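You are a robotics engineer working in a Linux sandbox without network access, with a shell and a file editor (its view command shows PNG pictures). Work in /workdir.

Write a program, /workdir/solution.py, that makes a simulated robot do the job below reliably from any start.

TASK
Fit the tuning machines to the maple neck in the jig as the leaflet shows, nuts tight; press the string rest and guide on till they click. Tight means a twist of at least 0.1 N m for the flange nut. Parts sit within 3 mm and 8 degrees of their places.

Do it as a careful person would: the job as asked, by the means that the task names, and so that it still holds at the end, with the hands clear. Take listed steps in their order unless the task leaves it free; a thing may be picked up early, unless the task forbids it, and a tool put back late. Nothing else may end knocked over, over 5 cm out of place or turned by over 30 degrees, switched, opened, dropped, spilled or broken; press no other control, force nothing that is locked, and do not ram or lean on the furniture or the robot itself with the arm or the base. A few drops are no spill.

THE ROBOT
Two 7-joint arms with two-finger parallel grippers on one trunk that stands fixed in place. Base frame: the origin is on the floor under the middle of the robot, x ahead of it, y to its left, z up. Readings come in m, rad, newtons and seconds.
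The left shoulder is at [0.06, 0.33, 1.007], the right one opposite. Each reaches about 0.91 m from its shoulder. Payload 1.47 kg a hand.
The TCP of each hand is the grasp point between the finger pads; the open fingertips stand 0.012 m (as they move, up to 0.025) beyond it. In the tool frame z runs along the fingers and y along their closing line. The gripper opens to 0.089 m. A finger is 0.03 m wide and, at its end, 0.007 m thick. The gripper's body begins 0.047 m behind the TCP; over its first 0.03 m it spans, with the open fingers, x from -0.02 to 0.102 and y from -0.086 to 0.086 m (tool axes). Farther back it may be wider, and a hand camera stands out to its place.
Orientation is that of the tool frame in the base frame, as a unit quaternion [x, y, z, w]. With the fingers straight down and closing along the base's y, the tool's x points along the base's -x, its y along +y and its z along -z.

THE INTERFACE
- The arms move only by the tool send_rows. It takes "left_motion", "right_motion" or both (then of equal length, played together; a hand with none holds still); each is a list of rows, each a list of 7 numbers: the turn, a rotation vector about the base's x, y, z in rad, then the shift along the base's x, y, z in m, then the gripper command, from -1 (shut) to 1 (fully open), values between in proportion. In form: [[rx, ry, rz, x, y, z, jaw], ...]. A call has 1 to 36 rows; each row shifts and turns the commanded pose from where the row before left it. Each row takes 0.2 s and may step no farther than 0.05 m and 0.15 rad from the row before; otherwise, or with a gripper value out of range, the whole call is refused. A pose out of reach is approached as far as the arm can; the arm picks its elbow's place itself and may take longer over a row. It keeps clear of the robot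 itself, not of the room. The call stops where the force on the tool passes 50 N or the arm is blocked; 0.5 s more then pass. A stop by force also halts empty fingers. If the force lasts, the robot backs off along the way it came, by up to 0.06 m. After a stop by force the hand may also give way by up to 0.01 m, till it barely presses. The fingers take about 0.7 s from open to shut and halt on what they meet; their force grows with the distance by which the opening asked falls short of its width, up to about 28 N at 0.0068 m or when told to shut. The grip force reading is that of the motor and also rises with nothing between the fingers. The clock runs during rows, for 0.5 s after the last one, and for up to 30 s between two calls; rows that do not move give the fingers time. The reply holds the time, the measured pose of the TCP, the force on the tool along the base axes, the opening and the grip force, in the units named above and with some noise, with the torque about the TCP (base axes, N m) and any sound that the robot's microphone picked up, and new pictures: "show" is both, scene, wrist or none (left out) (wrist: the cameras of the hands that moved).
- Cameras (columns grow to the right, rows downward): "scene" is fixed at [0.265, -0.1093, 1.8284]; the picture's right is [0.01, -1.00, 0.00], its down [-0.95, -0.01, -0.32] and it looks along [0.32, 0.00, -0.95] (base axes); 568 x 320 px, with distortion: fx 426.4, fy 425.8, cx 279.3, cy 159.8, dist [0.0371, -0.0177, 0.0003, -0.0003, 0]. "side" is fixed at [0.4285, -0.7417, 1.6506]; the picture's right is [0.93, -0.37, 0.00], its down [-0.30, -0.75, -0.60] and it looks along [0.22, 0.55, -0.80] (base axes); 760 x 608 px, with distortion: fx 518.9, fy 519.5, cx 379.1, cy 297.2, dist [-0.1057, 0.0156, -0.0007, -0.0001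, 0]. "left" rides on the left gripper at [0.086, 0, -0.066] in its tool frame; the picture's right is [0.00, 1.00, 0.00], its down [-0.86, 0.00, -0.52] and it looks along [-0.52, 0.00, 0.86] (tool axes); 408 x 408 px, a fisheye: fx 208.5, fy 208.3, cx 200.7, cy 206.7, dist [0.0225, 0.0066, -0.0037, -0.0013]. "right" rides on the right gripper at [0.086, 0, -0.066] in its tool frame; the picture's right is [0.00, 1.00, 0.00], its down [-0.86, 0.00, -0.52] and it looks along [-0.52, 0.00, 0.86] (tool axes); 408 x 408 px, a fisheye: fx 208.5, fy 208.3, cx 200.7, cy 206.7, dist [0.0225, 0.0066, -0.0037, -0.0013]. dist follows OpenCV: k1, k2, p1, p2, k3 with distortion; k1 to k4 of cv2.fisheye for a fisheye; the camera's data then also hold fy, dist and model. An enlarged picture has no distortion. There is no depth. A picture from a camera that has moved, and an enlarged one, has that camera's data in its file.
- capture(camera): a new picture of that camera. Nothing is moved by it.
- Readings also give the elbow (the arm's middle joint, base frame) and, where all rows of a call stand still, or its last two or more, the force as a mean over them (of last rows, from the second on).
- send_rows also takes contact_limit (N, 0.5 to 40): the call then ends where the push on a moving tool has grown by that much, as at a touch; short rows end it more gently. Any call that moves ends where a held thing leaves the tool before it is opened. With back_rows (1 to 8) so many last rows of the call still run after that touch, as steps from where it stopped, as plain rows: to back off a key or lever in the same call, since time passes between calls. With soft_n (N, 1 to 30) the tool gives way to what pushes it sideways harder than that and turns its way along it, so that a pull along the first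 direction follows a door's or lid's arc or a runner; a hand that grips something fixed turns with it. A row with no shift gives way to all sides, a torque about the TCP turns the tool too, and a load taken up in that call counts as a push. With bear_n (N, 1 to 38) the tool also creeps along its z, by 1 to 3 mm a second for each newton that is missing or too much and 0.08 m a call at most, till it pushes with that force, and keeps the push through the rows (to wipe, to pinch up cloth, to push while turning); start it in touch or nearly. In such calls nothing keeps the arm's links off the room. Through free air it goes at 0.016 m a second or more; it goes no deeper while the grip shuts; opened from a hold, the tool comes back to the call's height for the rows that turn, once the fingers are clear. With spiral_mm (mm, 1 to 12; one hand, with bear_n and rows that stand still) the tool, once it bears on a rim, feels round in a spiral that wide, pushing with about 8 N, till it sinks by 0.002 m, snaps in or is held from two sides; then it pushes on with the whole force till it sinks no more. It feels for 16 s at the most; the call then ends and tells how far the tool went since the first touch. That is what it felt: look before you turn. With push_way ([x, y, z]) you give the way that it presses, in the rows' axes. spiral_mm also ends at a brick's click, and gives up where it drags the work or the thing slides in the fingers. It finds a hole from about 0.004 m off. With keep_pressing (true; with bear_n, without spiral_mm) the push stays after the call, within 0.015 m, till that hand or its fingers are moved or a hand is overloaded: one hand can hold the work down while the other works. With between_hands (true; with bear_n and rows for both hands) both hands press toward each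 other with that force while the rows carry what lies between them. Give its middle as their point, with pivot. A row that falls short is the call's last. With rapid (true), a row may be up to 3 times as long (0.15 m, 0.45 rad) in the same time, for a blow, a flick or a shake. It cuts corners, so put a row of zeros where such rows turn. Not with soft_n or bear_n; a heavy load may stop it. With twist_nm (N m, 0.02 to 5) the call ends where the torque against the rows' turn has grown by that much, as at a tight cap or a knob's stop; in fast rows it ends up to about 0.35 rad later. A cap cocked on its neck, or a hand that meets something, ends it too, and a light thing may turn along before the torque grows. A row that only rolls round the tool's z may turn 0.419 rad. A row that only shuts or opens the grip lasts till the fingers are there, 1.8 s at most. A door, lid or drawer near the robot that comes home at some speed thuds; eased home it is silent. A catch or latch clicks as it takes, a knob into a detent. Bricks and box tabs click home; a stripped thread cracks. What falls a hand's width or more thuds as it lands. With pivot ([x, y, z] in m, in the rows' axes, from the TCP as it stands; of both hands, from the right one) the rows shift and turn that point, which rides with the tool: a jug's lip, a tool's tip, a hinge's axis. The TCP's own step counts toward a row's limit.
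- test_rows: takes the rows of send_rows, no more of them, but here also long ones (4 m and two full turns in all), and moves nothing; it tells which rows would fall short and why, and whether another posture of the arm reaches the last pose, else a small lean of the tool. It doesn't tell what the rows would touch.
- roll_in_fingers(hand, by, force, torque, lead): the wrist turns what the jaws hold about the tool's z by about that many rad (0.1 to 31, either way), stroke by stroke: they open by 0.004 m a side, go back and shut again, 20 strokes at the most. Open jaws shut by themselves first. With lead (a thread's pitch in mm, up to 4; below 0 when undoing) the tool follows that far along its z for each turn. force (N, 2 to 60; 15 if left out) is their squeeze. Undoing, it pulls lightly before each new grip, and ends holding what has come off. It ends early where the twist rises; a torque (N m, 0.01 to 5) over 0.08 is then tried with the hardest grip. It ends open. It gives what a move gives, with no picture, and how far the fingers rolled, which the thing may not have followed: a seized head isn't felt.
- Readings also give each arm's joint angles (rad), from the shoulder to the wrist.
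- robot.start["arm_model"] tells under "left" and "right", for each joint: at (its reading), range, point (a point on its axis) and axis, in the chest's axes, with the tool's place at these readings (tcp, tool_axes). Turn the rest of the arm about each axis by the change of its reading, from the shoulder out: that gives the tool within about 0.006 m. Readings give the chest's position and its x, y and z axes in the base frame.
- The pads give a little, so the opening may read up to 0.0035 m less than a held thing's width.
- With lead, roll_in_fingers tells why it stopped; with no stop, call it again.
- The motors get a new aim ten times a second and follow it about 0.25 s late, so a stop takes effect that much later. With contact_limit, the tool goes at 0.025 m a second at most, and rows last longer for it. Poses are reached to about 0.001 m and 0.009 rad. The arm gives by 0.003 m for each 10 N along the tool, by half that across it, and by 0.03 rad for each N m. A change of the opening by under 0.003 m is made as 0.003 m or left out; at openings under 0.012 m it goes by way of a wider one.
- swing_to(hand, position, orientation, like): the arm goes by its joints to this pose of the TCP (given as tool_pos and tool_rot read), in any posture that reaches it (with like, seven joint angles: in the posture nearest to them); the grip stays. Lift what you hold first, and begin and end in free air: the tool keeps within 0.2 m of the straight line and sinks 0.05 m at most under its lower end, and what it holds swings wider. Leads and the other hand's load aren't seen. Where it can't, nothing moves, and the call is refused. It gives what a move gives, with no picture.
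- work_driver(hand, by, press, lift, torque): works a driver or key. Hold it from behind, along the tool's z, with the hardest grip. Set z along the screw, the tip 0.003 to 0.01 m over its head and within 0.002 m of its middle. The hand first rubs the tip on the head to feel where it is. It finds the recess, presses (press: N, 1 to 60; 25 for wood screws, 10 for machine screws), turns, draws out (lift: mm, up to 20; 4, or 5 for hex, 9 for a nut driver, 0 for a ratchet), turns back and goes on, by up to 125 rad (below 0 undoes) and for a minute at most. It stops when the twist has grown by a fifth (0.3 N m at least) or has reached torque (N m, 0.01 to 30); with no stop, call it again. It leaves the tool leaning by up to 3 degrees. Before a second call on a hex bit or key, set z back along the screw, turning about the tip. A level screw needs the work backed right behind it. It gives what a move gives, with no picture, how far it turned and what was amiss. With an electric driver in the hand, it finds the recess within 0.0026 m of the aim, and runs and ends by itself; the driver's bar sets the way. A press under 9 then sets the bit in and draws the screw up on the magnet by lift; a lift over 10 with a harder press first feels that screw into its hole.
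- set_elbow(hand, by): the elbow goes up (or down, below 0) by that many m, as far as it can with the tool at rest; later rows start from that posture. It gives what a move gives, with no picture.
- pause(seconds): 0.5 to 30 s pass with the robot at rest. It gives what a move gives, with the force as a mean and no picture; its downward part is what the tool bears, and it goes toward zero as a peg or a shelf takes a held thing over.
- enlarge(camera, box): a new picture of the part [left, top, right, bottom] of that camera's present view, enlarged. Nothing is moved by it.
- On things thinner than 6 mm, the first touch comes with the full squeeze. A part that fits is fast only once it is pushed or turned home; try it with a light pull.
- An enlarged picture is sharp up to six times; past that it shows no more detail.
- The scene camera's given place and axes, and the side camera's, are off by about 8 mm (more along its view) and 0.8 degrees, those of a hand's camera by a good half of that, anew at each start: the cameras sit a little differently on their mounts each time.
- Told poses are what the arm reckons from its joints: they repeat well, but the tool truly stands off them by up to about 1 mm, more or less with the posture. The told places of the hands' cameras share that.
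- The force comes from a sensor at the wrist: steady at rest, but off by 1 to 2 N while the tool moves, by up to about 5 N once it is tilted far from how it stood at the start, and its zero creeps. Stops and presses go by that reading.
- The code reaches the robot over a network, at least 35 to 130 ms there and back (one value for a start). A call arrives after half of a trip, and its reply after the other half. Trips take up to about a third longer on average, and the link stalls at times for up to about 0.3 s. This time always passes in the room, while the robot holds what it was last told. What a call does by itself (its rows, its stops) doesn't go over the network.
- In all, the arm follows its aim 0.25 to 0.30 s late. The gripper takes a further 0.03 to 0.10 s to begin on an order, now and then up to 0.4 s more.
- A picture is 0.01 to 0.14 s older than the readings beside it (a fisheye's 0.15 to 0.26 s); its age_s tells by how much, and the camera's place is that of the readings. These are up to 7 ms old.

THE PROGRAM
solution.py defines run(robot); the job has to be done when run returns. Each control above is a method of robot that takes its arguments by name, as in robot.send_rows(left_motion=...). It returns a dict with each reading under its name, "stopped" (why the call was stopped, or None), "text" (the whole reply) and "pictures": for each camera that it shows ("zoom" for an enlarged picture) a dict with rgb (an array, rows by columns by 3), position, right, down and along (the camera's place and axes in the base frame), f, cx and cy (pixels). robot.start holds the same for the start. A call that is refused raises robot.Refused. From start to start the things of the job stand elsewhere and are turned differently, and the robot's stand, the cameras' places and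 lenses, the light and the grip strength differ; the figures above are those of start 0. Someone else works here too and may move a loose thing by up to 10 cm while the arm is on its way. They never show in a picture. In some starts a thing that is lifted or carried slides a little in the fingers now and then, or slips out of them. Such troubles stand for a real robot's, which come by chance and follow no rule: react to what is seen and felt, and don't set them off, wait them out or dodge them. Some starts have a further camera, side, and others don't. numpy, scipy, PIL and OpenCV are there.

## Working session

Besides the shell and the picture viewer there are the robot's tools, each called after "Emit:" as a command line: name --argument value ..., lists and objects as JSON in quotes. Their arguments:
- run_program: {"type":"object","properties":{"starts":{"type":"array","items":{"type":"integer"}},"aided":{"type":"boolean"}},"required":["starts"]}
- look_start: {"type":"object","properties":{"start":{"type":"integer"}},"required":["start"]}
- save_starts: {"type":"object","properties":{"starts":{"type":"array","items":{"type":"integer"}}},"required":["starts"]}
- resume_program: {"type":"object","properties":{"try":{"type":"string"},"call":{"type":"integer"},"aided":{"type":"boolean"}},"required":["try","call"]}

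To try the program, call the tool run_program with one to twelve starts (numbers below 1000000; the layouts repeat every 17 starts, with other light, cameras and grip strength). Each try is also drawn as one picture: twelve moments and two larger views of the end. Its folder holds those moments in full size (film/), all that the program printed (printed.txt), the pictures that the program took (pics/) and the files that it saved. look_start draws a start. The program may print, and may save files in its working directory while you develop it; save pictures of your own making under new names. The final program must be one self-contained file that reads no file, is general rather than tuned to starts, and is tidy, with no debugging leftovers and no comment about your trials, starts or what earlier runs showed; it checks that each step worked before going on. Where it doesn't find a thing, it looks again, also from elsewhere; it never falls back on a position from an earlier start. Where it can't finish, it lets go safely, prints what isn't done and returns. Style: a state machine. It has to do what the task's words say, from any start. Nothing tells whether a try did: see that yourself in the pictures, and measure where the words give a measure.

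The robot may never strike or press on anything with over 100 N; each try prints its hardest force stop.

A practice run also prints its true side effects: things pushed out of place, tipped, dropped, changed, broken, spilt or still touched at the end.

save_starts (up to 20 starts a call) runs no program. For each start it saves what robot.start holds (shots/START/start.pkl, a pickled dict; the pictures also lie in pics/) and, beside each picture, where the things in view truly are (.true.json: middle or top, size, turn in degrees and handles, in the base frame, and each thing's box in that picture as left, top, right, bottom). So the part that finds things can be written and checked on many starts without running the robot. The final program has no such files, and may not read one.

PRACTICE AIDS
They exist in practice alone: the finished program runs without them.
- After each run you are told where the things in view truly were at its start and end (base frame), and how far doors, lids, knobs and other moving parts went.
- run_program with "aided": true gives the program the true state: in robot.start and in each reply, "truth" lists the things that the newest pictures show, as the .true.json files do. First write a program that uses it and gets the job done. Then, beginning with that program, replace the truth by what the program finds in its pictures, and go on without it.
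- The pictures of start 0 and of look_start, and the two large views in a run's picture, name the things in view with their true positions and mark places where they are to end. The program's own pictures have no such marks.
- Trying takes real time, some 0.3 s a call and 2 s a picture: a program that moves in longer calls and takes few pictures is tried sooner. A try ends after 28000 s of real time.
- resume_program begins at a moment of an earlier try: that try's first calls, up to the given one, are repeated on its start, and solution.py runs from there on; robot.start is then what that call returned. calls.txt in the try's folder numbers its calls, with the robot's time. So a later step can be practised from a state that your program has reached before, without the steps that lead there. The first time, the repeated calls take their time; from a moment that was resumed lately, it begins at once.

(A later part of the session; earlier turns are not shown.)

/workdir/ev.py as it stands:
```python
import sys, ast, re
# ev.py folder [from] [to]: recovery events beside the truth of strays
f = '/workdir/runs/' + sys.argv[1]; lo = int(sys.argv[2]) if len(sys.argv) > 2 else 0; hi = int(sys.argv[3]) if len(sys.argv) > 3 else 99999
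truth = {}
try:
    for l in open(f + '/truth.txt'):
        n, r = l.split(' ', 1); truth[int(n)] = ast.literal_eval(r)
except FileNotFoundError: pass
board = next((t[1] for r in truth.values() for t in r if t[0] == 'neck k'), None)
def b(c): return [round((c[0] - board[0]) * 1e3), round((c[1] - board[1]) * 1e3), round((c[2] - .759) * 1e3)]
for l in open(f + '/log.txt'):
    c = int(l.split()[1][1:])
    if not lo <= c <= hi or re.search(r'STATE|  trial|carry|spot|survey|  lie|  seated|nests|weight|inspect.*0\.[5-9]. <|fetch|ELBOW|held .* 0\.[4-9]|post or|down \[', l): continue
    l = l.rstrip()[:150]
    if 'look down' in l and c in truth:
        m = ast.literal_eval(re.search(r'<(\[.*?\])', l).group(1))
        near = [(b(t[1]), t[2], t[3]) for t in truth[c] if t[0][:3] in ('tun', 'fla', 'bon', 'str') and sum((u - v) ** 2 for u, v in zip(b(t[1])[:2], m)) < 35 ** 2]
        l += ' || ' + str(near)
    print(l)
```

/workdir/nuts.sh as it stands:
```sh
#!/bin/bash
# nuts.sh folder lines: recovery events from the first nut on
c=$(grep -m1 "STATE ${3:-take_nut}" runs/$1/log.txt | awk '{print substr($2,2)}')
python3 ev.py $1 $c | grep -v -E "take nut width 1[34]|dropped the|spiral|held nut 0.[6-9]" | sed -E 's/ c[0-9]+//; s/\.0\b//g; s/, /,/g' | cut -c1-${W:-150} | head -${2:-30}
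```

```bash
cd /workdir; cat src/00_head.py src/10_shapes.py src/30_arm.py; ls runs/050_start180 | grep -v -E "^[vso][0-9]" 
```

```text
"""Fits six tuning machines, their nuts, the string guide and the string rest to a guitar neck."""
import contextlib
import copy
import functools
import itertools

import cv2
import numpy as np
from scipy.optimize import least_squares
from scipy.spatial import ConvexHull, KDTree
from scipy.spatial.transform import Rotation

MM = 1e-3
UP = np.array([0.0, 0.0, 1.0])


class Trouble(Exception):
    """A step cannot be finished."""


# ---------------------------------------------------------------- geometry

def vec(x=0.0, y=0.0, z=0.0):
    """A vector given in millimetres."""
    return np.array([x, y, z], float) * MM


def turn(axis, degrees):
    return Rotation.from_euler(axis, degrees, degrees=True).as_matrix()


def rotvec(matrix):
    return Rotation.from_matrix(matrix).as_rotvec()


def angle_between(a, b):
    """The turn from one set of axes to another, in degrees."""
    return np.degrees(norm(rotvec(b @ a.T)))


def wrap(degrees, period=360.0):
    return (degrees + period / 2) % period - period / 2


def heading(v):
    return np.degrees(np.arctan2(v[1], v[0]))


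def norm(v):
    return np.linalg.norm(v, axis=-1)


class Pose:
    """A rigid placement; a @ b chains two, a(points) maps points."""

    def __init__(self, p=(0.0, 0.0, 0.0), R=np.eye(3)):
        self.p, self.R = np.array(p, float), np.array(R, float)

    def __call__(self, points):
        return np.asarray(points) @ self.R.T + self.p

    def __matmul__(self, other):
        return Pose(self(other.p), self.R @ other.R)

    def inverse(self):
        return Pose(-self.p @ self.R, self.R.T)

    def shifted(self, by):
        return Pose(self.p + by, self.R)

    def raised(self, by):
        return self.shifted(by * UP)

    def twisted(self, twist):
        """Shifted by twist[:3] and turned about its own origin by twist[3:], in outer axes."""
        return Pose(self.p + twist[:3], Rotation.from_rotvec(twist[3:]).as_matrix() @ self.R)

    @property
    def yaw(self):
        return heading(self.R[:, 1]) - 90.0

    @property
    def tilt(self):
        return np.degrees(np.arccos(np.clip(self.R[2, 2], -1.0, 1.0)))


def upright(p, yaw=0.0):
    return Pose(p, turn('z', yaw))


def pointing(yaw, pitch=0.0):
    """Tool axes with the fingers down; a pitch above 0 leans the tool so that its camera rises."""
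    return turn('z', yaw) @ turn('y', 180.0 + pitch)


# ---------------------------------------------------------------- shapes (millimetres)

def box(x0, x1, y0, y1, z0, z1):
    return np.array(list(itertools.product((x0, x1), (y0, y1), (z0, z1))), float)


def lathe(profile, sides=24, phase=0.0):
    """The corners of a body of revolution about z, from (radius, height) pairs."""
    a = np.radians(phase) + np.arange(sides) * 2 * np.pi / sides
    return np.concatenate([np.c_[r * np.cos(a), r * np.sin(a), np.full(sides, z)] for r, z in profile])


def blocked(planes, points, rays, margin):
    """Which of the segments from points along rays pass through a convex solid."""
    gap = points @ planes[:, :3].T + planes[:, 3] + margin
    rate = rays @ planes[:, :3].T
    rate[np.abs(rate) < 1e-12] = 1e-12
    t = -gap / rate
    return np.where(rate > 0, t, 1.0).min(1) > np.where(rate < 0, t, 0.0).max(1).clip(0.0)


def hull_planes(corners):
    return np.unique(ConvexHull(corners).equations.round(7), axis=0)


class Shape:
    """Convex solids and flat rims, kept as points along their edges."""

    def __init__(self, solids, rims=(), step=1.0, outline=False):
        self.outline = outline
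        self.solids = [corners * MM for corners in solids]
        self.planes = [hull_planes(corners) for corners in self.solids]
        edges = []
        for index, corners in enumerate(self.solids):
            hull = ConvexHull(corners)
            normals = hull.equations[:, :3]
            for face, side in itertools.product(range(len(normals)), range(3)):
                other = hull.neighbors[face, side]
                bend = normals[face] @ normals[other]
                if other > face and bend < 0.9999:
                    a, b = corners[np.delete(hull.simplices[face], side)]
                    edges.append((a, b, normals[face], normals[other], index, bend < 0.88 and not outline))
        for rim in rims:
            edges += [(a * MM, b * MM, UP, UP, -1, True) for a, b in zip(rim[:-1], rim[1:])]
        rows = []
        for a, b, *rest in edges:
            count = max(1, round(norm(b - a) / (step * MM)))
            rows += [(a + (b - a) * (i + 0.5) / count, (b - a) / norm(b - a), *rest) for i in range(count)]
        self.points, self.tangents, self.left, self.right, self.solid, self.crease = map(np.array, zip(*rows))

    def only(self, keep):
        """The same solids with just those edge points for which keep holds."""
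        chosen = keep(self.points / MM)
        for name in ('points', 'tangents', 'left', 'right', 'solid', 'crease'):
            setattr(self, name, getattr(self, name)[chosen])
        return self

    def seen_from(self, eye):
        """Indices of the edge points that show from eye, which is given in the shape's frame."""
        rays = eye - self.points
        a, b = (rays * self.left).sum(1) > 0, (rays * self.right).sum(1) > 0
        shown = np.flatnonzero((a != b) | (self.crease & a & b))
        for index, planes in enumerate(self.planes):
            back = rays[shown] * (0.3 if self.outline else 0.0)
            hidden = blocked(planes, self.points[shown] - back, rays[shown] + back, -2e-5 if self.outline else 2e-5)
            shown = shown[~hidden | (self.solid[shown] == index)]
        return shown


def circle(radius, x=0.0, y=0.0, z=0.0):
    ring = lathe([(radius, z)], 32) + [x, y, 0.0]
    return np.r_[ring, ring[:1]]


def rectangle(x, y):
    return np.array([[x, y, 0], [-x, y, 0], [-x, -y, 0], [x, -y, 0], [x, y, 0]], float)


# The jig's frame lies on its plate amid the nests, the neck's on the headstock amid the holes;
# y runs toward the headstock's end. A part's frame lies in the middle of its foot.
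POSTS = np.array([[x, y, 0.0] for y in (-40.0, 0.0, 40.0) for x in (24.0, -24.0)])
HOLE_RADIUS = 5.17
NEST_WALLS = [box(-14.5, -11.5, -14.5, 14.5, 0, 5.8), box(-11.5, 14.5, 11.5, 14.5, 0, 5.8),
              box(-11.5, 14.5, -14.5, -11.5, 0, 5.8), box(11.5, 14.5, 5.1, 11.5, 0, 5.8),
              box(11.5, 14.5, -11.5, -5.1, 0, 5.8)]
NESTS = Shape([(wall + [26.0, y, 0.0]) * [np.sign(x), 1, 1] for x, y, _ in POSTS for wall in NEST_WALLS],
              step=2.5, outline=True)
HOLES = Shape([], [circle(HOLE_RADIUS, x, y) for x, y, _ in POSTS])
TUNER = Shape([box(-10.6, 10.6, -8.7, 12.5, 0.2, 11.6),
               lathe([(4.35, 11.6), (4.35, 32.4), (3.3, 33.5)]),
               lathe([(3.1, 33.5), (3.1, 43.6), (2.05, 44.7)]),
               lathe([(1.75, 12.5), (1.75, 24.1)], 16)[:, [0, 2, 1]] + [0, 0, 6.6],
               np.array([[s * x, y, z] for s in (-1, 1) for z in (5.0, 9.2)
                         for x, y in ((4.7, 24.1), (9.55, 31.85), (6.9, 38.8))])])
NUT = Shape([lathe([(8.9, 0), (8.9, 1.0)]), lathe([(8.1, 1.0), (8.1, 8.1)], 6, 30)], [circle(4.85, z=8.1)], step=0.7)
GUIDE = Shape([lathe([(5.5, 0), (5.5, 9.0)]), lathe([(6.2, 9.0), (6.2, 10.5), (5.2, 11.4)])], step=0.7, outline=True)
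REST = Shape([box(-20.9, 20.9, -2.8, 2.8, 0, 11.6)], outline=True)
FLAT_REST = Shape([box(-20.9, 20.9, -5.8, 5.8, 0, 5.6)], outline=True)
POST = Shape([lathe([(4.35, 0), (4.35, 6.4), (3.3, 7.5)]), lathe([(3.1, 7.5), (3.1, 17.6), (2.05, 18.7)])], step=0.5)
PIN = Shape([lathe([(2.0, 0), (2.0, 6.0), (1.3, 6.8)])], step=0.4, outline=True)
SLOT = Shape([box(-21.2, 21.2, 3.7, 9.0, 0, 3.0), box(-21.3, 21.3, -60, -3.7, 0, 5.0)],
             outline=True).only(lambda points: points[:, 1] > -25)
BOARD = Shape([box(-135, 135, -460, 460, -9, 0)], [rectangle(135 - d, 460 - d) for d in (5, 10, 15)], step=3.0)
PLATE = Shape([box(-67.5, 67.5, -545, 85, -15, 0)], step=3.0)
PLATE_END = Shape([box(-67.5, 67.5, -45, 100, -15, 0)], step=2.0).only(lambda points: points[:, 1] < 70)
NECK = Shape([box(-24, 24, -520, -88.8, 0, 11), box(-37, 37, -100, 80, -14, 0)], step=3.0)


# ---------------------------------------------------------------- arms

FULL_OPENING = 0.089
DOWNWARD = [0.0, 0.0, -1.0]


def fingertips(point, yaw):
    """The tool's pose with the shut fingers' tips on a point."""
    return Pose(point + finger_reach(0.0) * UP, pointing(yaw))


def righted(tool):
    """The same pose, but with the fingers straight down if they lean far."""
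    return tool if tool.tilt > 145.0 else Pose(tool.p, pointing(tool.yaw))


class Arm:
    """One arm with its gripper and its camera; held is a kind of part and the tool's pose in that part's frame."""

    def __init__(self, robot, side):
        self.robot, self.side, self.reading = robot, side, robot.start
        self.shoulder = np.array(robot.start['chest position']) + robot.start['arm_model'][side]['point'][0]
        self.outward = np.sign(self.shoulder[1])
        self.lens = Lens(robot.start['pictures'][side])
        self.mount = CAMERA_MOUNT
        self.held, self.lost_at, self.clicked = None, None, False
        self.aim = self.pose
        self.jaw = float(np.clip(2 * self.opening / FULL_OPENING - 1, -1, 1))

    # ---- readings

    def read(self, name):
        return np.array(self.reading[f'{self.side}_{name}'], float)

    @property
    def pose(self):
        return Pose(self.read('tool_pos'), Rotation.from_quat(self.read('tool_rot')).as_matrix())

    @property
    def opening(self):
        return float(self.read('width'))

    @property
    def load(self):
        return -self.read('force')[2]

    def call(self, control, **arguments):
        """Uses one of the robot's controls, minding clicks and slips; returns why it was stopped, if it was."""
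        self.reading = getattr(self.robot, control)(**arguments)
        self.clicked |= 'snap' in str(self.reading.get('heard'))
        stopped = self.reading['stopped'] or ''
        if self.held and ('left the tool' in stopped or self.opening < 0.4 * self.held[0].width):
            name, self.held, self.aim = self.held[0].name, None, self.pose
            self.lost_at = self.pose(finger_reach(0.0) * UP)
            raise Trouble(f'the {name} has slipped out of the fingers')
        return stopped

    # ---- reach

    def wrist(self, pose):
        """The way from the shoulder to the wrist with the tool at that pose."""
        return pose.p - 0.247 * pose.R[:, 2] - self.shoulder

    def slack(self, pose):
        """How much farther out the arm could still reach than to that pose."""
        wrist = self.wrist(pose)
        along = wrist @ pose.R[:, 2]
        return 0.647 - np.hypot(along, np.sqrt(max(wrist @ wrist - along ** 2, 0.0)) - 0.076)

    def facing(self, point):
        """The tool's yaw over that point with the last joint in the middle of its range."""
        return heading(point - self.shoulder) + 180.0

    def winding(self, pose):
        """How far the last joint stands from the middle of its range at that pose, in degrees."""
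        return wrap(pose.yaw - self.facing(pose.p))

    def reaches(self, pose):
        """Whether the arm gets there with some slack, and without swinging its elbow out near the shoulder."""
        least = np.interp(norm(self.wrist(pose)[:2]), (0.22, 0.27, 0.36), (60.0, -20.0, -155.0))
        return self.slack(pose) > 6 * MM and least < self.outward * self.winding(pose) < 155.0

    def clearance(self, pose, opening, points):
        """How near the hand at that pose comes to the points, up to 1 cm."""
        local = pose.inverse()(points[norm(points - pose.p) < (0.15 if pose.tilt > 145.0 else 0.3)])
        return min((local @ planes[:, :3].T + planes[:, 3]).max(1).min(initial=0.01)
                   for planes in whole_hand(opening).planes)

    # ---- moves

    def send(self, poses, hold=0, **options):
        """Plays the poses as rows; tells whether a stop ended them early."""
        poses = list(poses)
        poses += [poses[-1] if poses else self.aim] * hold
        for first in range(0, len(poses), 36):
            path = [self.aim] + poses[first:first + 36]
            rows = [[*rotvec(b.R @ a.R.T).tolist(), *(b.p - a.p).tolist(), self.jaw] for a, b in zip(path, path[1:])]
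            stopped = self.call('send_rows', **{f'{self.side}_motion': rows}, **options)
            if "row's line" in stopped:
                way = (path[-1].p - path[0].p) / max(norm(path[-1].p - path[0].p), 1e-9)
                self.aim = path[0].shifted(way * (way @ (self.pose.p - path[0].p)))
            else:
                self.aim = self.pose if stopped else path[-1]
            if stopped:
                return True
        return False

    def trim(self):
        """At rest in free air: draws the reckoned aim toward where the tool really stands."""
        miss = np.r_[self.pose.p - self.aim.p, rotvec(self.pose.R @ self.aim.R.T)]
        self.aim = self.aim.twisted(miss * (1.0 if norm(miss[:3]) > 1.5 * MM or norm(miss[3:]) > 0.025 else 0.4))

    def path(self, start, goal, step=0.04):
        """Poses along a straight line; the tool turns the way round that the last joint allows."""
        spin = wrap(goal.yaw - start.yaw)
        if abs(spin) > 25.0:
            now = self.winding(start)
            if angle_between(start.R, self.aim.R) < 1.0:
                joint = self.outward * np.degrees(self.read('joint angles')[6])
                now = joint + wrap(now - joint)
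            spin += 360.0 * round((self.winding(goal) - now - spin) / 360.0)
        lean = rotvec(start.R.T @ turn('z', -spin) @ goal.R)
        count = np.ceil(max(norm(goal.p - start.p) / step, (abs(np.radians(spin)) + norm(lean)) / 0.145) - 1e-6)
        return [Pose(start.p + t * (goal.p - start.p),
                     turn('z', t * spin) @ start.R @ Rotation.from_rotvec(t * lean).as_matrix())
                for t in np.arange(1, count + 1) / max(count, 1)]

    def follow(self, poses, guarded=()):
        """Plays the poses through free air, then the guarded ones, which end at a touch, and comes to rest."""
        if self.send(poses, hold=0 if guarded else 4) or guarded and self.send(guarded, hold=4, contact_limit=6.0):
            raise Trouble(f'the {self.side} arm was stopped on its way')
        self.trim()

    def go(self, *goals, step=0.04):
        """Moves in straight lines by way of the goals."""
        poses = []
        for goal in goals:
            poses += self.path(poses[-1] if poses else self.aim, goal, step)
        self.follow(poses)

    def travel(self, goal, height):
        """Goes to the goal by way of that height."""
        first, last = (pose.raised(max(0.0, height - pose.p[2])) for pose in (self.aim, goal))
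        self.go(first, righted(first), righted(last), last, goal)

    def swing(self, goal):
        """Goes by the joints to a goal in free air, which also brings the arm back to its usual posture."""
        posture = np.radians([-self.outward * heading(goal.p - self.shoulder), -15, 0, 125, 0, 70, 0])
        try:
            self.call('swing_to', hand=self.side, position=goal.p.tolist(),
                      orientation=Rotation.from_matrix(goal.R).as_quat().tolist(), like=posture.tolist())
            self.aim = goal
            self.follow([])
        except self.robot.Refused:
            self.go(goal)

    def settle(self, goal, within=0.4 * MM):
        """Brings the tool to rest within that distance, sideways, of the goal."""
        self.go(goal)
        for _ in range(3):
            miss = self.pose.p - goal.p
            if norm(miss[:2]) < within and abs(miss[2]) < 2 * within:
                return
            self.go(goal.raised(2 * MM), goal)

    def rise(self, by):
        """Draws the tool straight up, from where it really stands."""
        self.aim = Pose(self.pose.p, self.aim.R)
        self.go(self.aim.raised(min(by, 8 * MM)), self.aim.raised(by), step=0.015)

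    # ---- touching

    def touch(self, goal, force=3.0, slow=8 * MM, hold=0):
        """Moves toward the goal, over the last stretch slowly; tells whether something was met on the way."""
        way = self.aim.p - goal.p
        poses = self.path(self.aim, goal.shifted(way * slow / norm(way)), 5 * MM) if norm(way) > slow else []
        return self.send(poses + self.path(poses[-1] if poses else self.aim, goal, 1.5 * MM), hold, contact_limit=force)

    def feel_in(self, goal, within):
        """Lowers what is held to the goal, feeling round for the hole if it lands on a rim; tells whether it is in."""
        self.touch(goal.raised(-2 * MM), slow=12 * MM)
        log('down', (self.pose.p - goal.p) * 1e3, self.read('force'))
        if self.pose.p[2] - goal.p[2] > within:
            self.send([], hold=3, bear_n=7, spiral_mm=2.5, push_way=DOWNWARD)
            log('spiral', (self.pose.p - goal.p) * 1e3, self.read('force'), (self.reading['stopped'] or '')[28:70])
        return self.pose.p[2] - goal.p[2] < within

    def press(self, forces):
        """Bears down with each of the forces in turn till something clicks; tells whether it has."""
        for force in forces:
            if not self.clicked:
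                self.send([], hold=6, bear_n=force, soft_n=2, push_way=DOWNWARD)
                log('press', force, self.pose.p * 1e3, self.read('force'))
        return self.clicked

    def grip(self, opening):
        """Drives the jaws to that opening, or onto what lies between them, and returns the opening reached."""
        self.jaw = float(np.clip(2 * opening / FULL_OPENING - 1, -1, 1))
        self.send([], hold=2)
        return self.opening

    def release(self):
        opening, self.held = self.held[0].opening, None
        self.grip(opening)

    # ---- looking

    def look(self, point=None, radius=0.0):
        """A whole picture, or one enlarged to that radius about a point."""
        if point is None:
            data = self.robot.capture(camera=self.side)['pictures'][self.side]
        else:
            camera = self.pose @ self.mount
            half = int(np.clip(self.lens.f[0] * radius / norm(point - camera.p), 34, 130))
            x, y = np.clip(self.lens.project(camera.inverse()(point)), half, self.lens.size - half).astype(int).tolist()
            data = self.robot.enlarge(camera=self.side, box=[x - half, y - half, x + half, y + half])['pictures']['zoom']
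        return View(data, self.read('tool_pos'), self.mount, self.opening)

    def viewpoint(self, point, distance, angle, winding=0.0):
        """The tool's pose from which the camera sees a point that many degrees off the tool's axis."""
        R, a = pointing(self.facing(point) + winding), np.radians(angle)
        return Pose(point - R @ (self.mount.p + distance * np.array([-np.sin(a), 0.0, np.cos(a)])), R)


calls.txt
film
film.png
log.txt
pics
printed.txt
solution.py
truth.txt
```

```bash
cd /workdir; cat src/27_parts.py; ls runs/050_start180/pics | sed -n '1,3p;$p'; grep -n -m3 -B3 -A3 "blocked" runs/050_start180/log.txt | cut -c1-220
```

```text
# ---------------------------------------------------------------- loose parts

BOARD_HALF = vec(135, 460, 0)
BOARD_THICKNESS = 9 * MM
FLANGE_RADIUS = 8.9 * MM
STEEPEST_PITCH = 68
SEARCH_RADIUS = 35 * MM
SURE_FROM_ALL_SIDES = 0.43


def brass(rgb, mat):
    red, green, blue = np.moveaxis(rgb / mat, -1, 0)
    return (red - blue > 0.4 * (red + blue)) & (green < 0.85 * red) & (green > 0.4 * red)


def pale(rgb, mat):
    ratio = rgb / mat
    return (ratio.min(-1) > 1.25) & (ratio.min(-1) > 0.7 * ratio.max(-1))


def dark(rgb, mat):
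    """Dark spots, but not dark lines or areas."""
    grey = cv2.GaussianBlur(rgb.mean(-1), (0, 0), 2.5)
    lines = np.ones((1, 35)), np.ones((35, 1)), np.eye(25), np.eye(25)[::-1]
    around = np.min([cv2.morphologyEx(grey, cv2.MORPH_CLOSE, np.uint8(line)) for line in lines], 0)
    return np.clip(5 * (1 - grey / (around + 1)), 0, 1) * (grey < 0.75 * mat.mean(-1))


class Kind:
    """A sort of part, with lengths given in millimetres.

    count: how many the kit has.
    width, opening, height: what the jaws close on, how far they open for it and how high their tips stay.
    period: the turn about z after which it looks the same; 0 for a round part.
    colour, patch: a test for a telling colour, and points of its top that have it.
    least, sure: how well a survey and a close picture must bear it out.
    waists, most_tilt: points along an axis across which it can be taken however it lies, and how far it may lie tilted.
    guises: the kinds that are the same part, on one of its faces or another.
    """

    def __init__(self, name, shape, count, width, opening, height=0.0, period=360, colour=None, patch=(),
                 least=1.0, sure=1.0, waists=(), most_tilt=180):
        self.name, self.shape, self.count, self.period, self.guises = name, shape, count, period, [self]
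        self.width, self.opening, self.height = width * MM, opening * MM, height * MM
        self.colour, self.patch, self.least, self.sure = colour, np.array(patch, float) * MM, least, sure
        self.waists, self.most_tilt = np.array(waists, float) * MM, most_tilt
        self.freedom = PLANAR if period else SLIDING
        self.middle = (shape.points.min(0) + shape.points.max(0)) / 2
        self.radius = norm(shape.points - self.middle).max()

    def hold(self, yaw, pitch=0.0, offset=0.0):
        """The tool's pose in the part's frame; leaning fingers take the part by their lower corner."""
        R, side = pointing(0.0, pitch), np.copysign(1.0, pitch)
        inset = np.clip(1.2 / np.tan(np.radians(abs(pitch) + 1e-6)), 5.0, 15.0)
        corner = R @ (vec(-15.0 * side) + finger_reach(self.width) * UP)
        return upright(vec(), yaw) @ Pose(vec(inset * side + offset) + self.height * UP - corner, R)

    def holds(self, yaws, pitches=(0, 8, 16, 24, 28, -8, -16), offsets=()):
        """Ways to hold the part, each with a measure of how awkward it is."""
        ways = [(pitch, 0.0) for pitch in pitches] + [(0, offset) for offset in offsets]
        return [(self.hold(yaw, pitch, offset), max(pitch, -1.5 * pitch) / 6 + abs(offset) / 5)
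                for yaw in yaws for pitch, offset in ways]

    def resting(self, spot, R):
        """The pose in which the part, so turned, rests on a spot."""
        return Pose(spot - min(0.0, (self.shape.points @ R[2]).min()) * UP, R)

    def attitudes(self, step=15):
        """The ways in which the part can be turned, in steps of that many degrees."""
        for tilt in range(0, self.most_tilt + 1, step):
            count = max(1, round(360 * np.sin(np.radians(tilt)) / step))
            for yaw, roll in itertools.product(np.arange(count) * 360 / count, range(0, self.period or 1, step)):
                yield Rotation.from_euler('ZXZ', (yaw, tilt, roll), degrees=True).as_matrix()

    def righting(self, hold):
        """The pitch that brings the part, so held, nearest to upright with the hand off the ground; the tilt left then."""
        pitches = np.arange(-16, STEEPEST_PITCH + 1, 2)
        ups = np.c_[np.sin(np.radians(pitches)), 0 * pitches, -np.cos(np.radians(pitches))].T
        hand, part = np.concatenate(hand_solids(self.opening)), hold.inverse()(np.concatenate(self.shape.solids))
        tilts = np.degrees(np.arccos(np.clip(hold.R[2] @ ups / norm(hold.R[2, ::2]), -1.0, 1.0)))
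        tilts[(hand @ ups).min(0) < (part @ ups).min(0) - MM] = 180.0
        return pitches[tilts.argmin()], tilts.min()


class Part:
    """A part where it was seen, and how surely: from a merit of 1 on beyond doubt. A stray does not stand on the mat."""

    def __init__(self, kind, pose, merit=1.0, stray=False):
        self.kind, self.pose, self.merit, self.stray = kind, pose, merit, stray

    @property
    def middle(self):
        return self.pose(self.kind.middle)

    @property
    def points(self):
        return self.pose(self.kind.shape.points)

    @property
    def placed(self):
        return self.kind.shape, self.pose

    @property
    def sure(self):
        return self.merit >= 1.0


def merit_of(part):
    return part.merit


BAR = [(x, 0, 4) for x in range(-17, 18, 4)]
TUNERS = Kind('tuner', TUNER, 6, 8.7, 18, 13.0, 360, pale, [(x, y, 8) for x in (-4, 4) for y in (28, 35)], 0.5, 0.42,
              [(0, 0, z) for z in (17, 22, 28, 38)], 150)
NUTS = Kind('nut', NUT, 6, 13.9, 23, 2.3, 60, brass, lathe([(6.2, 7)], 12), 0.28, 0.6, [(0, 0, 4), (0, 0, 6)])
GUIDES = Kind('string guide', GUIDE, 1, 12.5, 22, 2.3, 0, dark, lathe([(4, 9)], 8), 0.3, 0.65, [(0, 0, 5), (0, 0, 9)])
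RESTS = Kind('string rest', REST, 1, 6.1, 18, 7.0, 180, pale, BAR, 0.6, 0.5, [(x, 0, 8) for x in (-14, 0, 14)], 45)
FLAT_RESTS = Kind('string rest', FLAT_REST, 1, 42.0, 52, 2.0, 180, pale, BAR, 0.6, 0.5, most_tilt=60)
CROSSWISE_RESTS = Kind('string rest', FLAT_REST, 1, 8.7, 22, 2.0, 180, pale, BAR, waists=[(x, 0, 3.5) for x in (-14, 0, 14)])
RESTS.guises = FLAT_RESTS.guises = CROSSWISE_RESTS.guises = [RESTS, FLAT_RESTS]
NECKS = Kind('neck', NECK, 1, 47.6, 68)
PROD = Kind('point for the shut fingers', PIN, 0, 0.0, 0.0)


def beyond_edge(board, point):
    """How far a point lies outside the board's nearest edge, and the level way out across that edge."""
    local = board.inverse()(point)
    axis = np.argmax((np.abs(local) - BOARD_HALF)[:2])
    return abs(local[axis]) - BOARD_HALF[axis], board.R[:, axis] * np.sign(local[axis])


class Relief:
    """How high things stand on and round the board, as a map with cells of 2 mm."""

    def __init__(self, board, things):
        self.into = (board @ Pose(vec(-400, -600))).inverse()
        self.heights = np.full((400, 650), board.p[2] - BOARD_THICKNESS, np.float32)
        for solid in sorted((pose(solid) for shape, pose in things for solid in shape.solids), key=lambda s: s[:, 2].max()):
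            cv2.fillConvexPoly(self.heights, cv2.convexHull(self.cells(solid)[:, ::-1]), solid[:, 2].max())

    def cells(self, points):
        return np.round(self.into(points)[..., :2] / (2 * MM)).clip(0, np.array(self.heights.shape) - 1).astype(np.int32)

    def spread(self, by):
        """The relief with all that stands out widened by that much, or narrowed if it is below 0."""
        relief, disc = copy.copy(self), cv2.getStructuringElement(cv2.MORPH_ELLIPSE, (round(abs(by) / MM) + 1,) * 2)
        relief.heights = (cv2.dilate if by > 0 else cv2.erode)(self.heights, disc)
        return relief

    def under(self, points):
        return self.heights[tuple(np.moveaxis(self.cells(points), -1, 0))]

    def gap(self, points):
        """The least height of the points over it."""
        return (points[:, 2] - self.under(points)).min()


class Survey:
    """Pictures taken from one place, joined to a plan of the board's end at the height of the parts' tops."""

    def __init__(self, views, board):
        self.views, self.frame = views, board @ Pose(vec(-175, 185, 9))
        xs, ys = np.arange(365) * MM, np.arange(325) * MM
        self.rgb, self.free = np.zeros((len(xs), len(ys), 3), np.float32), np.zeros((len(xs), len(ys)), np.uint8)
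        for view in views:
            rgb, valid = plan_view(view, self.frame, xs, ys)
            self.rgb[valid], self.free[valid] = rgb[valid], 1
        self.field = edge_field(np.sqrt(self.rgb / 255 + 0.01), 1.0) * cv2.erode(self.free, np.ones((7, 7)))[..., None]
        self.beyond = (np.abs((board.inverse() @ self.frame)(grid(xs, ys))) - BOARD_HALF)[..., :2].max(-1)
        on_mat = (self.beyond < -3 * MM) & (self.free > 0)
        self.hue = np.median(self.rgb[on_mat], 0)
        mat = np.where(on_mat[..., None], self.rgb, self.hue)
        self.mat = cv2.medianBlur(mat.astype(np.uint8), 71) + 1.0

    def matched(self, image, points, weights):
        """The weighted mean of the image at the points, for every shift of them."""
        stencil = np.zeros((91, 91), np.float32)
        np.add.at(stencil, tuple(np.round(points[:, :2] / MM).astype(int).T + 45), weights / len(points))
        return cv2.filter2D(image.astype(np.float32), -1, stencil, borderType=cv2.BORDER_CONSTANT)

    def merits(self, kind, pose, coloured):
        """For each place, how well the edges, along and across, and the colour of a part so turned match the plan."""
        shown = kind.shape.seen_from(pose.inverse()(UP))
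        points, (tx, ty, _) = pose(kind.shape.points[shown]), (kind.shape.tangents[shown] @ pose.R.T).T
        top = np.abs(points[:, 2] - 9 * MM) < 5 * MM
        along = np.abs(kind.shape.tangents[shown, 0]) > 0.7
        edges = [self.matched(self.field[..., 0], points[side], (tx * tx - ty * ty)[side])
                 - self.matched(self.field[..., 1], points[side], (2 * tx * ty)[side])
                 for side in (top & along, top & ~along)]
        return np.sqrt(np.prod(np.clip(edges, 0, 1), 0)) * self.matched(coloured, pose(kind.patch), 1.0)

    def claim(self, part):
        """Marks what the part covers in the plan as taken."""
        for solid in part.kind.shape.solids:
            spots = self.frame.inverse()(self.views[0].cast(part.pose(solid), self.frame.p[2])) / MM
            cover(self.free, spots[:, 1::-1], 5)

    def find(self, kind, count, avoid=(), strictness=1.0):
        """Up to so many parts of that kind on or close by the board, the clearest first, but none at the spots to avoid."""
        if count <= 0:
            return []
        coloured = kind.colour(self.rgb, self.mat) * self.free
        trials = [(guise, upright(vec(), yaw)) for guise in kind.guises for yaw in range(0, kind.period or 1, 6)]
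        merits = np.array([self.merits(guise, pose, coloured) for guise, pose in trials])
        best, which, parts = merits.max(0) * (self.beyond < 18 * MM), merits.argmax(0), []
        for spot in avoid:
            i, j, _ = self.frame.inverse()(spot) / MM
            cv2.circle(best, (int(j), int(i)), 8, 0.0, -1)
        while len(parts) < count and best.max() > strictness * kind.least:
            i, j = np.unravel_index(best.argmax(), best.shape)
            guise, pose = trials[which[i, j]]
            pose = refine(self.views, guise.shape, self.frame @ Pose(vec(i, j, -9), pose.R), guise.freedom)
            parts.append(Part(guise, pose, best[i, j] / kind.sure))
            self.claim(parts[-1])
            cv2.circle(best, (int(j), int(i)), 12, 0.0, -1)
            best *= self.free
        return parts


def changes(before, after, frame, known):
    """The spots of a level plan at which the later picture shows something new but the known shapes, with their sizes."""
    plan = frame(grid(np.arange(-0.16, 0.3, 2 * MM), np.arange(-0.2, 0.56, 2 * MM)))
    old, new = (view.sample(view.tones, view.project(plan)) for view in (before, after))
    near = np.ones((3, 3))
    differs = (np.maximum(new - cv2.dilate(old, near), cv2.erode(old, near) - new) > 0.1 * old.clip(0.5)).any(-1)
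    has_edges = cv2.morphologyEx(new, cv2.MORPH_GRADIENT, np.ones((5, 5))).max(-1) > 0.1
    points = plan[differs & has_edges & (after.sample(after.uncovered(known), after.project(plan)) > 0.5)]
    points, spots = points[before.shows(points) & after.shows(points)], []
    while len(points) > 5 and len(spots) < 6:
        trials = points[::len(points) // 500 + 1]
        close = norm(points - trials[:, None]) < 14 * MM
        patch = points[close[close.sum(1).argmax()]]
        spots.append((len(patch), patch.mean(0)))
        points = points[norm(points - patch.mean(0)) > 28 * MM]
    return spots


def stances(part, board):
    """The ways in which a surveyed part may stand: kind, trial poses and their range beyond the board's edge."""
    beyond, out = beyond_edge(board, part.pose.p)
    for kind in part.kind.guises:
        yaws = {0: [0], 60: range(0, 60, 10)}.get(kind.period, (-5, 0, 5))
        poses = [part.pose @ upright(vec(), yaw) for yaw in yaws]
        yield kind, poses, (-np.inf, 2 * MM)
        if beyond > -8 * MM:
            yield kind, [pose.raised(-BOARD_THICKNESS) for pose in poses], (4 * MM, np.inf)
        if beyond > -8 * MM and kind is NUTS:
            for tilt in np.radians((31, 37, 43, 49, 55)):
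                lean = np.r_[(FLANGE_RADIUS * np.sin(tilt) - BOARD_THICKNESS) * UP, np.cross(UP, out) * tilt]
                yield kind, [pose.twisted(lean) for pose in poses], (-3 * MM, 11 * MM)


def inspect(view, part, board):
    """What a close picture makes of a surveyed part."""
    view, fits = view.behind((BOARD, board.raised(-1.5 * MM))), [Part(part.kind, part.pose, 0.0)]
    for kind, poses, (low, high) in stances(part, board):
        pose, merit = locate(view, kind.shape, poses, 13 * MM, kind.freedom, keep=2)
        if low < beyond_edge(board, pose.p)[0] < high:
            fits.append(Part(kind, pose, merit / kind.sure))
    return max(fits, key=merit_of)


@functools.lru_cache(None)
def silhouette(kind, direction):
    """Some of the edge points, from the part's middle, and of the tangents that show from far off in that direction."""
    shown = kind.shape.seen_from(kind.middle + 0.2 * np.array(direction) / norm(direction))
    shown = shown[::len(shown) // 80 + 1]
    return kind.shape.points[shown] - kind.middle, kind.shape.tangents[shown]


class Sight:
    """A picture's edges, by their bearing, and a kind's colour, laid out level round a spot in cells of that size."""

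    def __init__(self, view, kind, spot, mat, cell):
        self.view, self.spot, self.cell, line = view, spot, cell, np.arange(-125, 126) * cell
        pixels = view.project(spot + grid(line, line))
        tones, valid = view.sample(view.tones, pixels), view.lens.covers(pixels)
        cosine, sine = np.moveaxis(edge_field(tones, 1.2), -1, 0) * valid
        self.edges = np.float32([cosine * np.cos(a) - sine * np.sin(a) for a in np.arange(24) * np.pi / 12]).ravel()
        self.colour = np.float32(kind.colour(255 * (tones ** 2 - 0.01), mat) * valid).ravel()
        self.ray = (view.camera.p - spot) / norm(view.camera.p - spot)
        self.stride, self.centre = np.array([len(line), 1]), len(self.colour) // 2

    def cells(self, points):
        return np.round((self.view.cast(points, self.spot[2]) - self.spot)[:, :2] / self.cell).astype(int) @ self.stride

    def match(self, kind, R, middles):
        """How well a part so turned matches with its middle in each of these cells: by edges along, across and colour."""
        points, tangents = silhouette(kind, tuple(np.round(7 * self.ray @ R)))
        tangents = tangents @ R.T
        bearings = np.round(heading((tangents - tangents[:, 2:] * self.ray / self.ray[2]).T) / 7.5).astype(int) % 24
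        cells = bearings * len(self.colour) + self.centre + self.cells(self.spot + points @ R.T)
        phases = np.exp(1j * np.pi / 12 * bearings)
        along = (phases / phases.sum()).real > 0
        sums = [self.edges.take(cells[side, None] + middles, mode='clip').sum(0) / (side.sum() + 2) for side in (along, ~along)]
        return *sums, self.tinted(kind, R, middles)

    def tinted(self, kind, R, middles):
        patch = self.cells(self.spot + (kind.patch - kind.middle) @ R.T)
        return self.colour.take(self.centre + patch[:, None] + middles, mode='clip').mean(0)


def identify(views, kind, spot, ground, mat, radius=SEARCH_RADIUS, cell=MM):
    """The best fit, within that radius of a spot on the ground, of a part that may stand or lie in any way."""
    def favour(tint):
        return np.minimum(1.0, tint + (0.85 if kind is TUNERS else 0.5))

    def unburied(guise, pose):
        points = pose(guise.shape.points[::7])
        return np.mean(points[:, 2] > ground.under(points) - 3 * MM)

    @functools.lru_cache(None)
    def places(height):
        middles = feet + height * MM * UP
        middles = middles[middles[:, 2] > ground.under(middles)]
        return middles, [sight.cells(middles) for sight in sights]

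    def fit(guise, pose):
        pose = refine(views, guise.shape, pose, FREE, np.ceil(np.maximum(np.array([3.5, 2.5, 1.7, 1.2, 0.8]) * cell, 0.8 * MM) * views[0].scale(spot)))
        tint = np.mean([sight.tinted(guise, pose.R, sight.cells(pose([guise.middle]))) for sight in sights])
        log('  trial', support(views, guise.shape, pose), tint, pose)
        merit = support(views, guise.shape, pose) * favour(tint) * unburied(guise, pose)
        return Part(guise, pose, merit / SURE_FROM_ALL_SIDES, stray=True)

    sights = [Sight(view, kind, spot + kind.middle[2] * UP, mat, cell) for view in views]
    line = np.arange(-radius, radius + cell, 2.5 * cell)
    around = spot + grid(line, line)[norm(grid(line, line)) <= radius]
    levels = np.arange(ground.under(around).min(), ground.under(around).max() + 13 * MM, 4 * cell)
    feet, trials = np.array([[x, y, z] for x, y, _ in around for z in levels]), []
    for guise in kind.guises:
        for R in guise.attitudes():
            middles, cells = places(round(guise.resting(vec(), R)(guise.middle)[2] / MM))
            along, across, tint = np.mean([sight.match(guise, R, at) for sight, at in zip(sights, cells)], 0).clip(0)
            merits = np.sqrt(along * across) * favour(tint)
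            pose = Pose(middles[merits.argmax()] - R @ guise.middle, R)
            trials.append(Part(guise, pose, merits.max() * unburied(guise, pose)))
    trials.sort(key=merit_of)
    best_by_tilt = {round(trial.pose.tilt): trial for trial in trials[:-10]}
    best = max((fit(trial.kind, trial.pose) for trial in [*trials[-10:], *best_by_tilt.values()]), key=merit_of)
    fits = [best] + [fit(best.kind, best.pose.raised(by * cell)) for by in (-8, -4, 0, 4)]
    if kind.radius < 15 * MM and radius > 6 * MM:
        fits.append(identify(views, kind, np.r_[best.middle[:2], ground.under(best.middle)], ground, mat, 6 * MM, 0.4 * MM))
    return max(fits, key=merit_of)
000_left.json
000_left.png
000_right.json
987_zoom.png
335-2062 c1068 v168 look down string rest 1.66 <[-58.0, -11.5, 0.1] yaw 7.2 tilt 3.3> gap -0.35
336-2068 c1070 v169 inspect string rest flat 1.66 1.28 <[-58.2, -11.5, 0.0] yaw 7.4 tilt 0.0>
337-2068 c1070 v169 fetch string rest effort 0.68 least 0.00
338:2075 c1073 v169 blocked [0.8, 0.2, 8.6] [-0.7, -0.8, 1.2]
339-2075 c1073 v169 TROUBLE something is in the way of the left hand
340-2075 c1073 v169 STATE recover | elbows before 0.33 0.34
341-2077 c1074 v169 STATE take_rest | elbows before 0.25 0.33
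--
385-2124 c1103 v183   trial 0.77 1.00 <[456.9, -51.3, 758.8] yaw 7.2 tilt 4.0>
386-2124 c1103 v183 look down string rest 1.79 <[-58.2, -11.1, -0.2] yaw 7.2 tilt 4.1> gap -0.74
387-2124 c1103 v183 fetch string rest effort 5.19 least 0.00
388:2138 c1106 v183 blocked [1.4, 0.6, 8.3] [-0.7, -1.2, 0.0]
389-2138 c1106 v183 TROUBLE something is in the way of the left hand
390-2138 c1106 v183 STATE recover | elbows before 0.33 0.33
391-2140 c1107 v183 STATE take_rest | elbows before 0.22 0.33
--
487-2284 c1186 v217   trial 0.65 1.00 <[456.2, -49.1, 760.0] yaw 9.4 tilt 7.3>
488-2284 c1186 v217 look down string rest 1.87 <[-58.6, -9.1, -0.1] yaw 9.0 tilt 2.7> gap -0.42
489-2284 c1186 v217 fetch string rest effort 9.59 least 0.00
490:2296 c1189 v217 blocked [1.0, 0.5, 5.9] [-0.6, -1.4, 1.8]
491-2296 c1189 v217 TROUBLE something is in the way of the left hand
492-2296 c1189 v217 STATE recover | elbows before 0.33 0.33
493-2298 c1190 v217 STATE take_rest | elbows before 0.26 0.33
```

View /workdir/runs/050_start180/film.png

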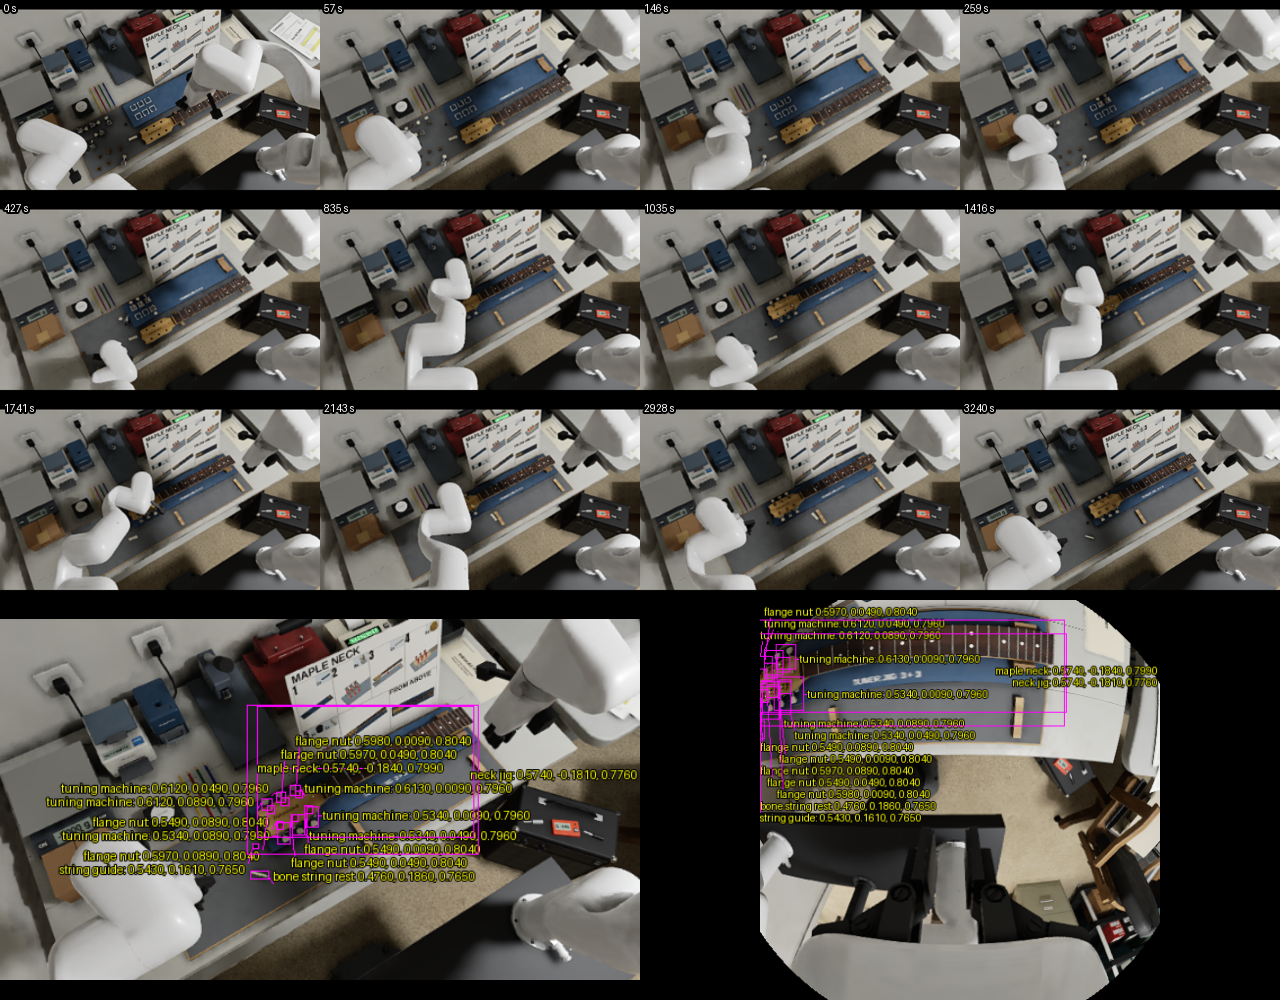

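```bash
cd /workdir; cat mont.py | head -30; ls runs/050_start180/v16[6-9]* runs/050_start170/ | grep -v -E "^[so][0-9]" | head -12; W=220 ./nuts.sh 050_start170 45 take_rest
```

```text
import sys
from PIL import Image
# mont.py out cols scale files...
out,cols,sc=sys.argv[1],int(sys.argv[2]),float(sys.argv[3]); ims=[Image.open(f).convert('RGB') for f in sys.argv[4:]]
ims=[i.resize((int(i.width*sc),int(i.height*sc)),Image.LANCZOS) for i in ims]
w=max(i.width for i in ims);h=max(i.height for i in ims)
W=Image.new('RGB',(w*cols,h*((len(ims)+cols-1)//cols)))
for k,i in enumerate(ims): W.paste(i,((k%cols)*w,(k//cols)*h))
W.save(out)
runs/050_start180/v166.jpg
runs/050_start180/v166.pkl
runs/050_start180/v167.jpg
runs/050_start180/v167.pkl
runs/050_start180/v168.jpg
runs/050_start180/v168.pkl
runs/050_start180/v169.jpg
runs/050_start180/v169.pkl

runs/050_start170/:
calls.txt
film
2800 v172 inspect string rest flat 1.77 1.45 <[-134.3,311,0] yaw 140.8 tilt 0>
2810 v172 take string rest width 11.50 winding -20.14 lean 0.00 miss [0.2,0.2,-0.2]
2811 v172 rescue hold <[-14,0,26.5] yaw -0 tilt 180> pitch 0 tilt 0.00
2818 v172 put down string rest <[-100,305,0] yaw 162 tilt 0> [-0,-0.4,-0.1]
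2831 v177 inspect string rest flat 1.71 1.86 <[-100.7,305,0] yaw 162.1 tilt 0>
2842 v177 take string rest width 42.00 winding -89.86 lean 0.00 miss [0.2,-0.4,0.1]
2871 v177 hand over 5.90 [0.1,0,-0.4]
2887 v177 DROPPED string rest slow <[16.4,15.8,87.5] yaw -179.9 tilt 180>
2906 v182 inspect string rest  1.28 1.02 <[164.5,238.4,-9] yaw -0.5 tilt 0>
2914 v182 drag <[164.5,238.4,-9] yaw -0.5 tilt 0> [-21.2,21.2,0] touch [0.2,-0.1,0.6]
2916 v182 dragged [-20.2,20,-5.9] [1.6,-0.9,3]
2933 v188 look down string rest 1.92 <[149.1,233.2,20.1] yaw -0.3 tilt 11.7> gap 22.69 || []
2944 v188 take string rest width 0.00 winding 16.86 lean 16.00 miss [-0.3,0.1,0.1]
2944 v188 TROUBLE the string rest is not between the fingers
2956 v193 look down string rest 1.87 <[148.3,232.9,17.9] yaw -0.7 tilt 15.8> gap 21.09 || []
2967 v193 take string rest width 0.00 winding 16.33 lean 16.00 miss [-0.2,-0.1,0]
2967 v193 TROUBLE the string rest is not between the fingers
2988 v200 hunt [(98,[-36,4,0]),(85,[153,271,-9]),(35,[-21,35,0]),(30,[-153,321,-9]),(5,[-127,300,
2995 v201 look down string rest 1.92 <[154.3,239.8,17.9] yaw 5.1 tilt 42.2> gap 12.59 || []
3006 v201 take string rest width 0.00 winding 18.98 lean 16.00 miss [-0.5,0.2,0]
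3006 v201 TROUBLE the string rest is not between the fingers
3020 v206 look down string rest 1.90 <[149.1,233.4,17.8] yaw -0.6 tilt 15.3> gap 21.12 || []
3030 v206 drag <[149.1,233.4,17.8] yaw -0.6 tilt 15.3> [-29,-7.8,0] touch [0.2,0.5,-5.6]
3032 v206 dragged [-27.3,-7.3,-28.5] [2.8,-0.3,3]
3047 v211 inspect string rest flat 1.31 1.97 <[140.2,227.8,-9] yaw -4.4 tilt 0>
3052 v212 look down string rest 1.95 <[148.8,232.8,18.8] yaw -0.6 tilt 14.2> gap 22.02 || []
3052 v212 TROUBLE the string rest cannot be got at
3065 v217 inspect string rest  1.23 1.18 <[157.2,240,-9] yaw -179.8 tilt 0>
3069 v218 look down string rest 1.93 <[148.2,233.1,19.7] yaw -0.4 tilt 16.3> gap 22.67 || []
3081 v218 take string rest width 0.00 winding 16.38 lean 16.00 miss [-0.2,0.6,0.2]
3081 v218 TROUBLE the string rest is not between the fingers
3099 v225 hunt [(97,[-36,4,0]),(86,[152,272,-9]),(37,[-21,36,0]),(32,[-153,321,-9]),(6,[-127,299,
3112 v228 look down string rest 1.88 <[-31.7,15.5,-0] yaw 64.2 tilt 0.9> gap -0.13 || [([-31,15,3],157,90)]
3120 v229 inspect string rest flat 1.88 1.32 <[-31.5,15.1,0] yaw 64.3 tilt 0>
3134 v229 blocked [-0.2,0.7,10.9] [0.7,0.6,-1]
3134 v229 TROUBLE something is in the way of the right hand
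3155 v234 look down string rest 1.93 <[148.6,232.9,19.1] yaw -0.5 tilt 15.3> gap 22.45 || []
3165 v234 take string rest width 0.00 winding 16.49 lean 16.00 miss [0.1,0.4,0.1]
3165 v234 TROUBLE the string rest is not between the fingers
3179 v239 inspect string rest  1.24 1.22 <[156.3,239.8,-9] yaw -0 tilt 0>
3184 v240 look down string rest 1.94 <[149.1,233,20.4] yaw -0.2 tilt 12.9> gap 23.17 || []
3194 v240 drag <[149.1,233,20.4] yaw -0.2 tilt 12.9> [-7.8,-29,0] touch [-0.2,0.1,-6.3]
3196 v240 dragged [-8.7,-28.7,-30.1] [0.8,0.1,0.5]
3216 v247 hunt [(96,[-32,13,0]),(89,[153,273,-9]),(35,[-152,322,-9]),(12,[-19,40,0]),(7,[89,54,40
3223 v248 look down string rest 1.76 <[148.1,265.8,47.9] yaw 178.6 tilt 31.7> gap 45.55 || []
```

```bash
cd /workdir; python3 mont.py /tmp/m.png 4 0.6 runs/050_start180/v16[6-9].jpg runs/050_start170/v18[2678].jpg runs/050_start170/v22[6-9].jpg; python3 -c "
from PIL import Image; print(Image.open('/tmp/m.png').size)"; grep -n "leaflet" -i -m3 runs/050_start170/truth.txt | cut -c1-200; head -c 1500 runs/050_start170/truth.txt
```

```text
(976, 732)
1 [('tuning', [0.752, 0.276, 0.781], -84.0, 0), ('tuning', [0.752, 0.205, 0.781], -98.0, 0), ('tuning', [0.752, 0.139, 0.781], -87.0, 0), ('tuning', [0.669, 0.271, 0.781], -165.0, 0), ('tuning', [0.682, 0.189, 0.781], -81.0, 0), ('tuning', [0.666, 0.127, 0.781], 145.0, 0), ('maple ', [0.587, -0.273, 0.784], -90.0, 0), ('flange', [0.613, 0.29, 0.763], -90.0, 0), ('flange', [0.613, 0.244, 0.763], -73.0, 0), ('flange', [0.613, 0.198, 0.763], -56.0, 0), ('flange', [0.567, 0.27, 0.763], -39.0, 0), ('flange', [0.554, 0.227, 0.763], 79.0, 0), ('flange', [0.587, 0.153, 0.763], -38.0, 0), ('bone s', [0.531, 0.172, 0.762], 152.0, 90), ('string', [0.596, 0.111, 0.765], -173.0, 0), ('neck k', [0.665, -0.14, 0.76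], -90.0, 0)]
2 [('tuning', [0.752, 0.276, 0.781], -84.0, 0), ('tuning', [0.752, 0.205, 0.781], -98.0, 0), ('tuning', [0.752, 0.139, 0.781], -87.0, 0), ('tuning', [0.669, 0.271, 0.781], -165.0, 0), ('tuning', [0.682, 0.189, 0.781], -81.0, 0), ('tuning', [0.666, 0.127, 0.781], 145.0, 0), ('maple ', [0.587, -0.273, 0.784], -90.0, 0), ('flange', [0.613, 0.29, 0.763], -90.0, 0), ('flange', [0.613, 0.244, 0.763], -73.0, 0), ('flange', [0.613, 0.198, 0.763], -56.0, 0), ('flange', [0.567, 0.27, 0.763], -39.0, 0), ('flange', [0.554, 0.227, 0.763], 79.0, 0), ('flange', [0.587, 0.153, 0.763], -38.0, 0), ('bone s', [0.531, 0.172, 0.762], 152.0, 90), ('string', [0.596, 0.111, 0.765], -173.0, 0), ('neck k', [0.665, -0.14, 0.76], -90.0, 0)]
7 [('tuning', [0.752, 0.276, 0.781], -84.0, 0), ('tuni
```

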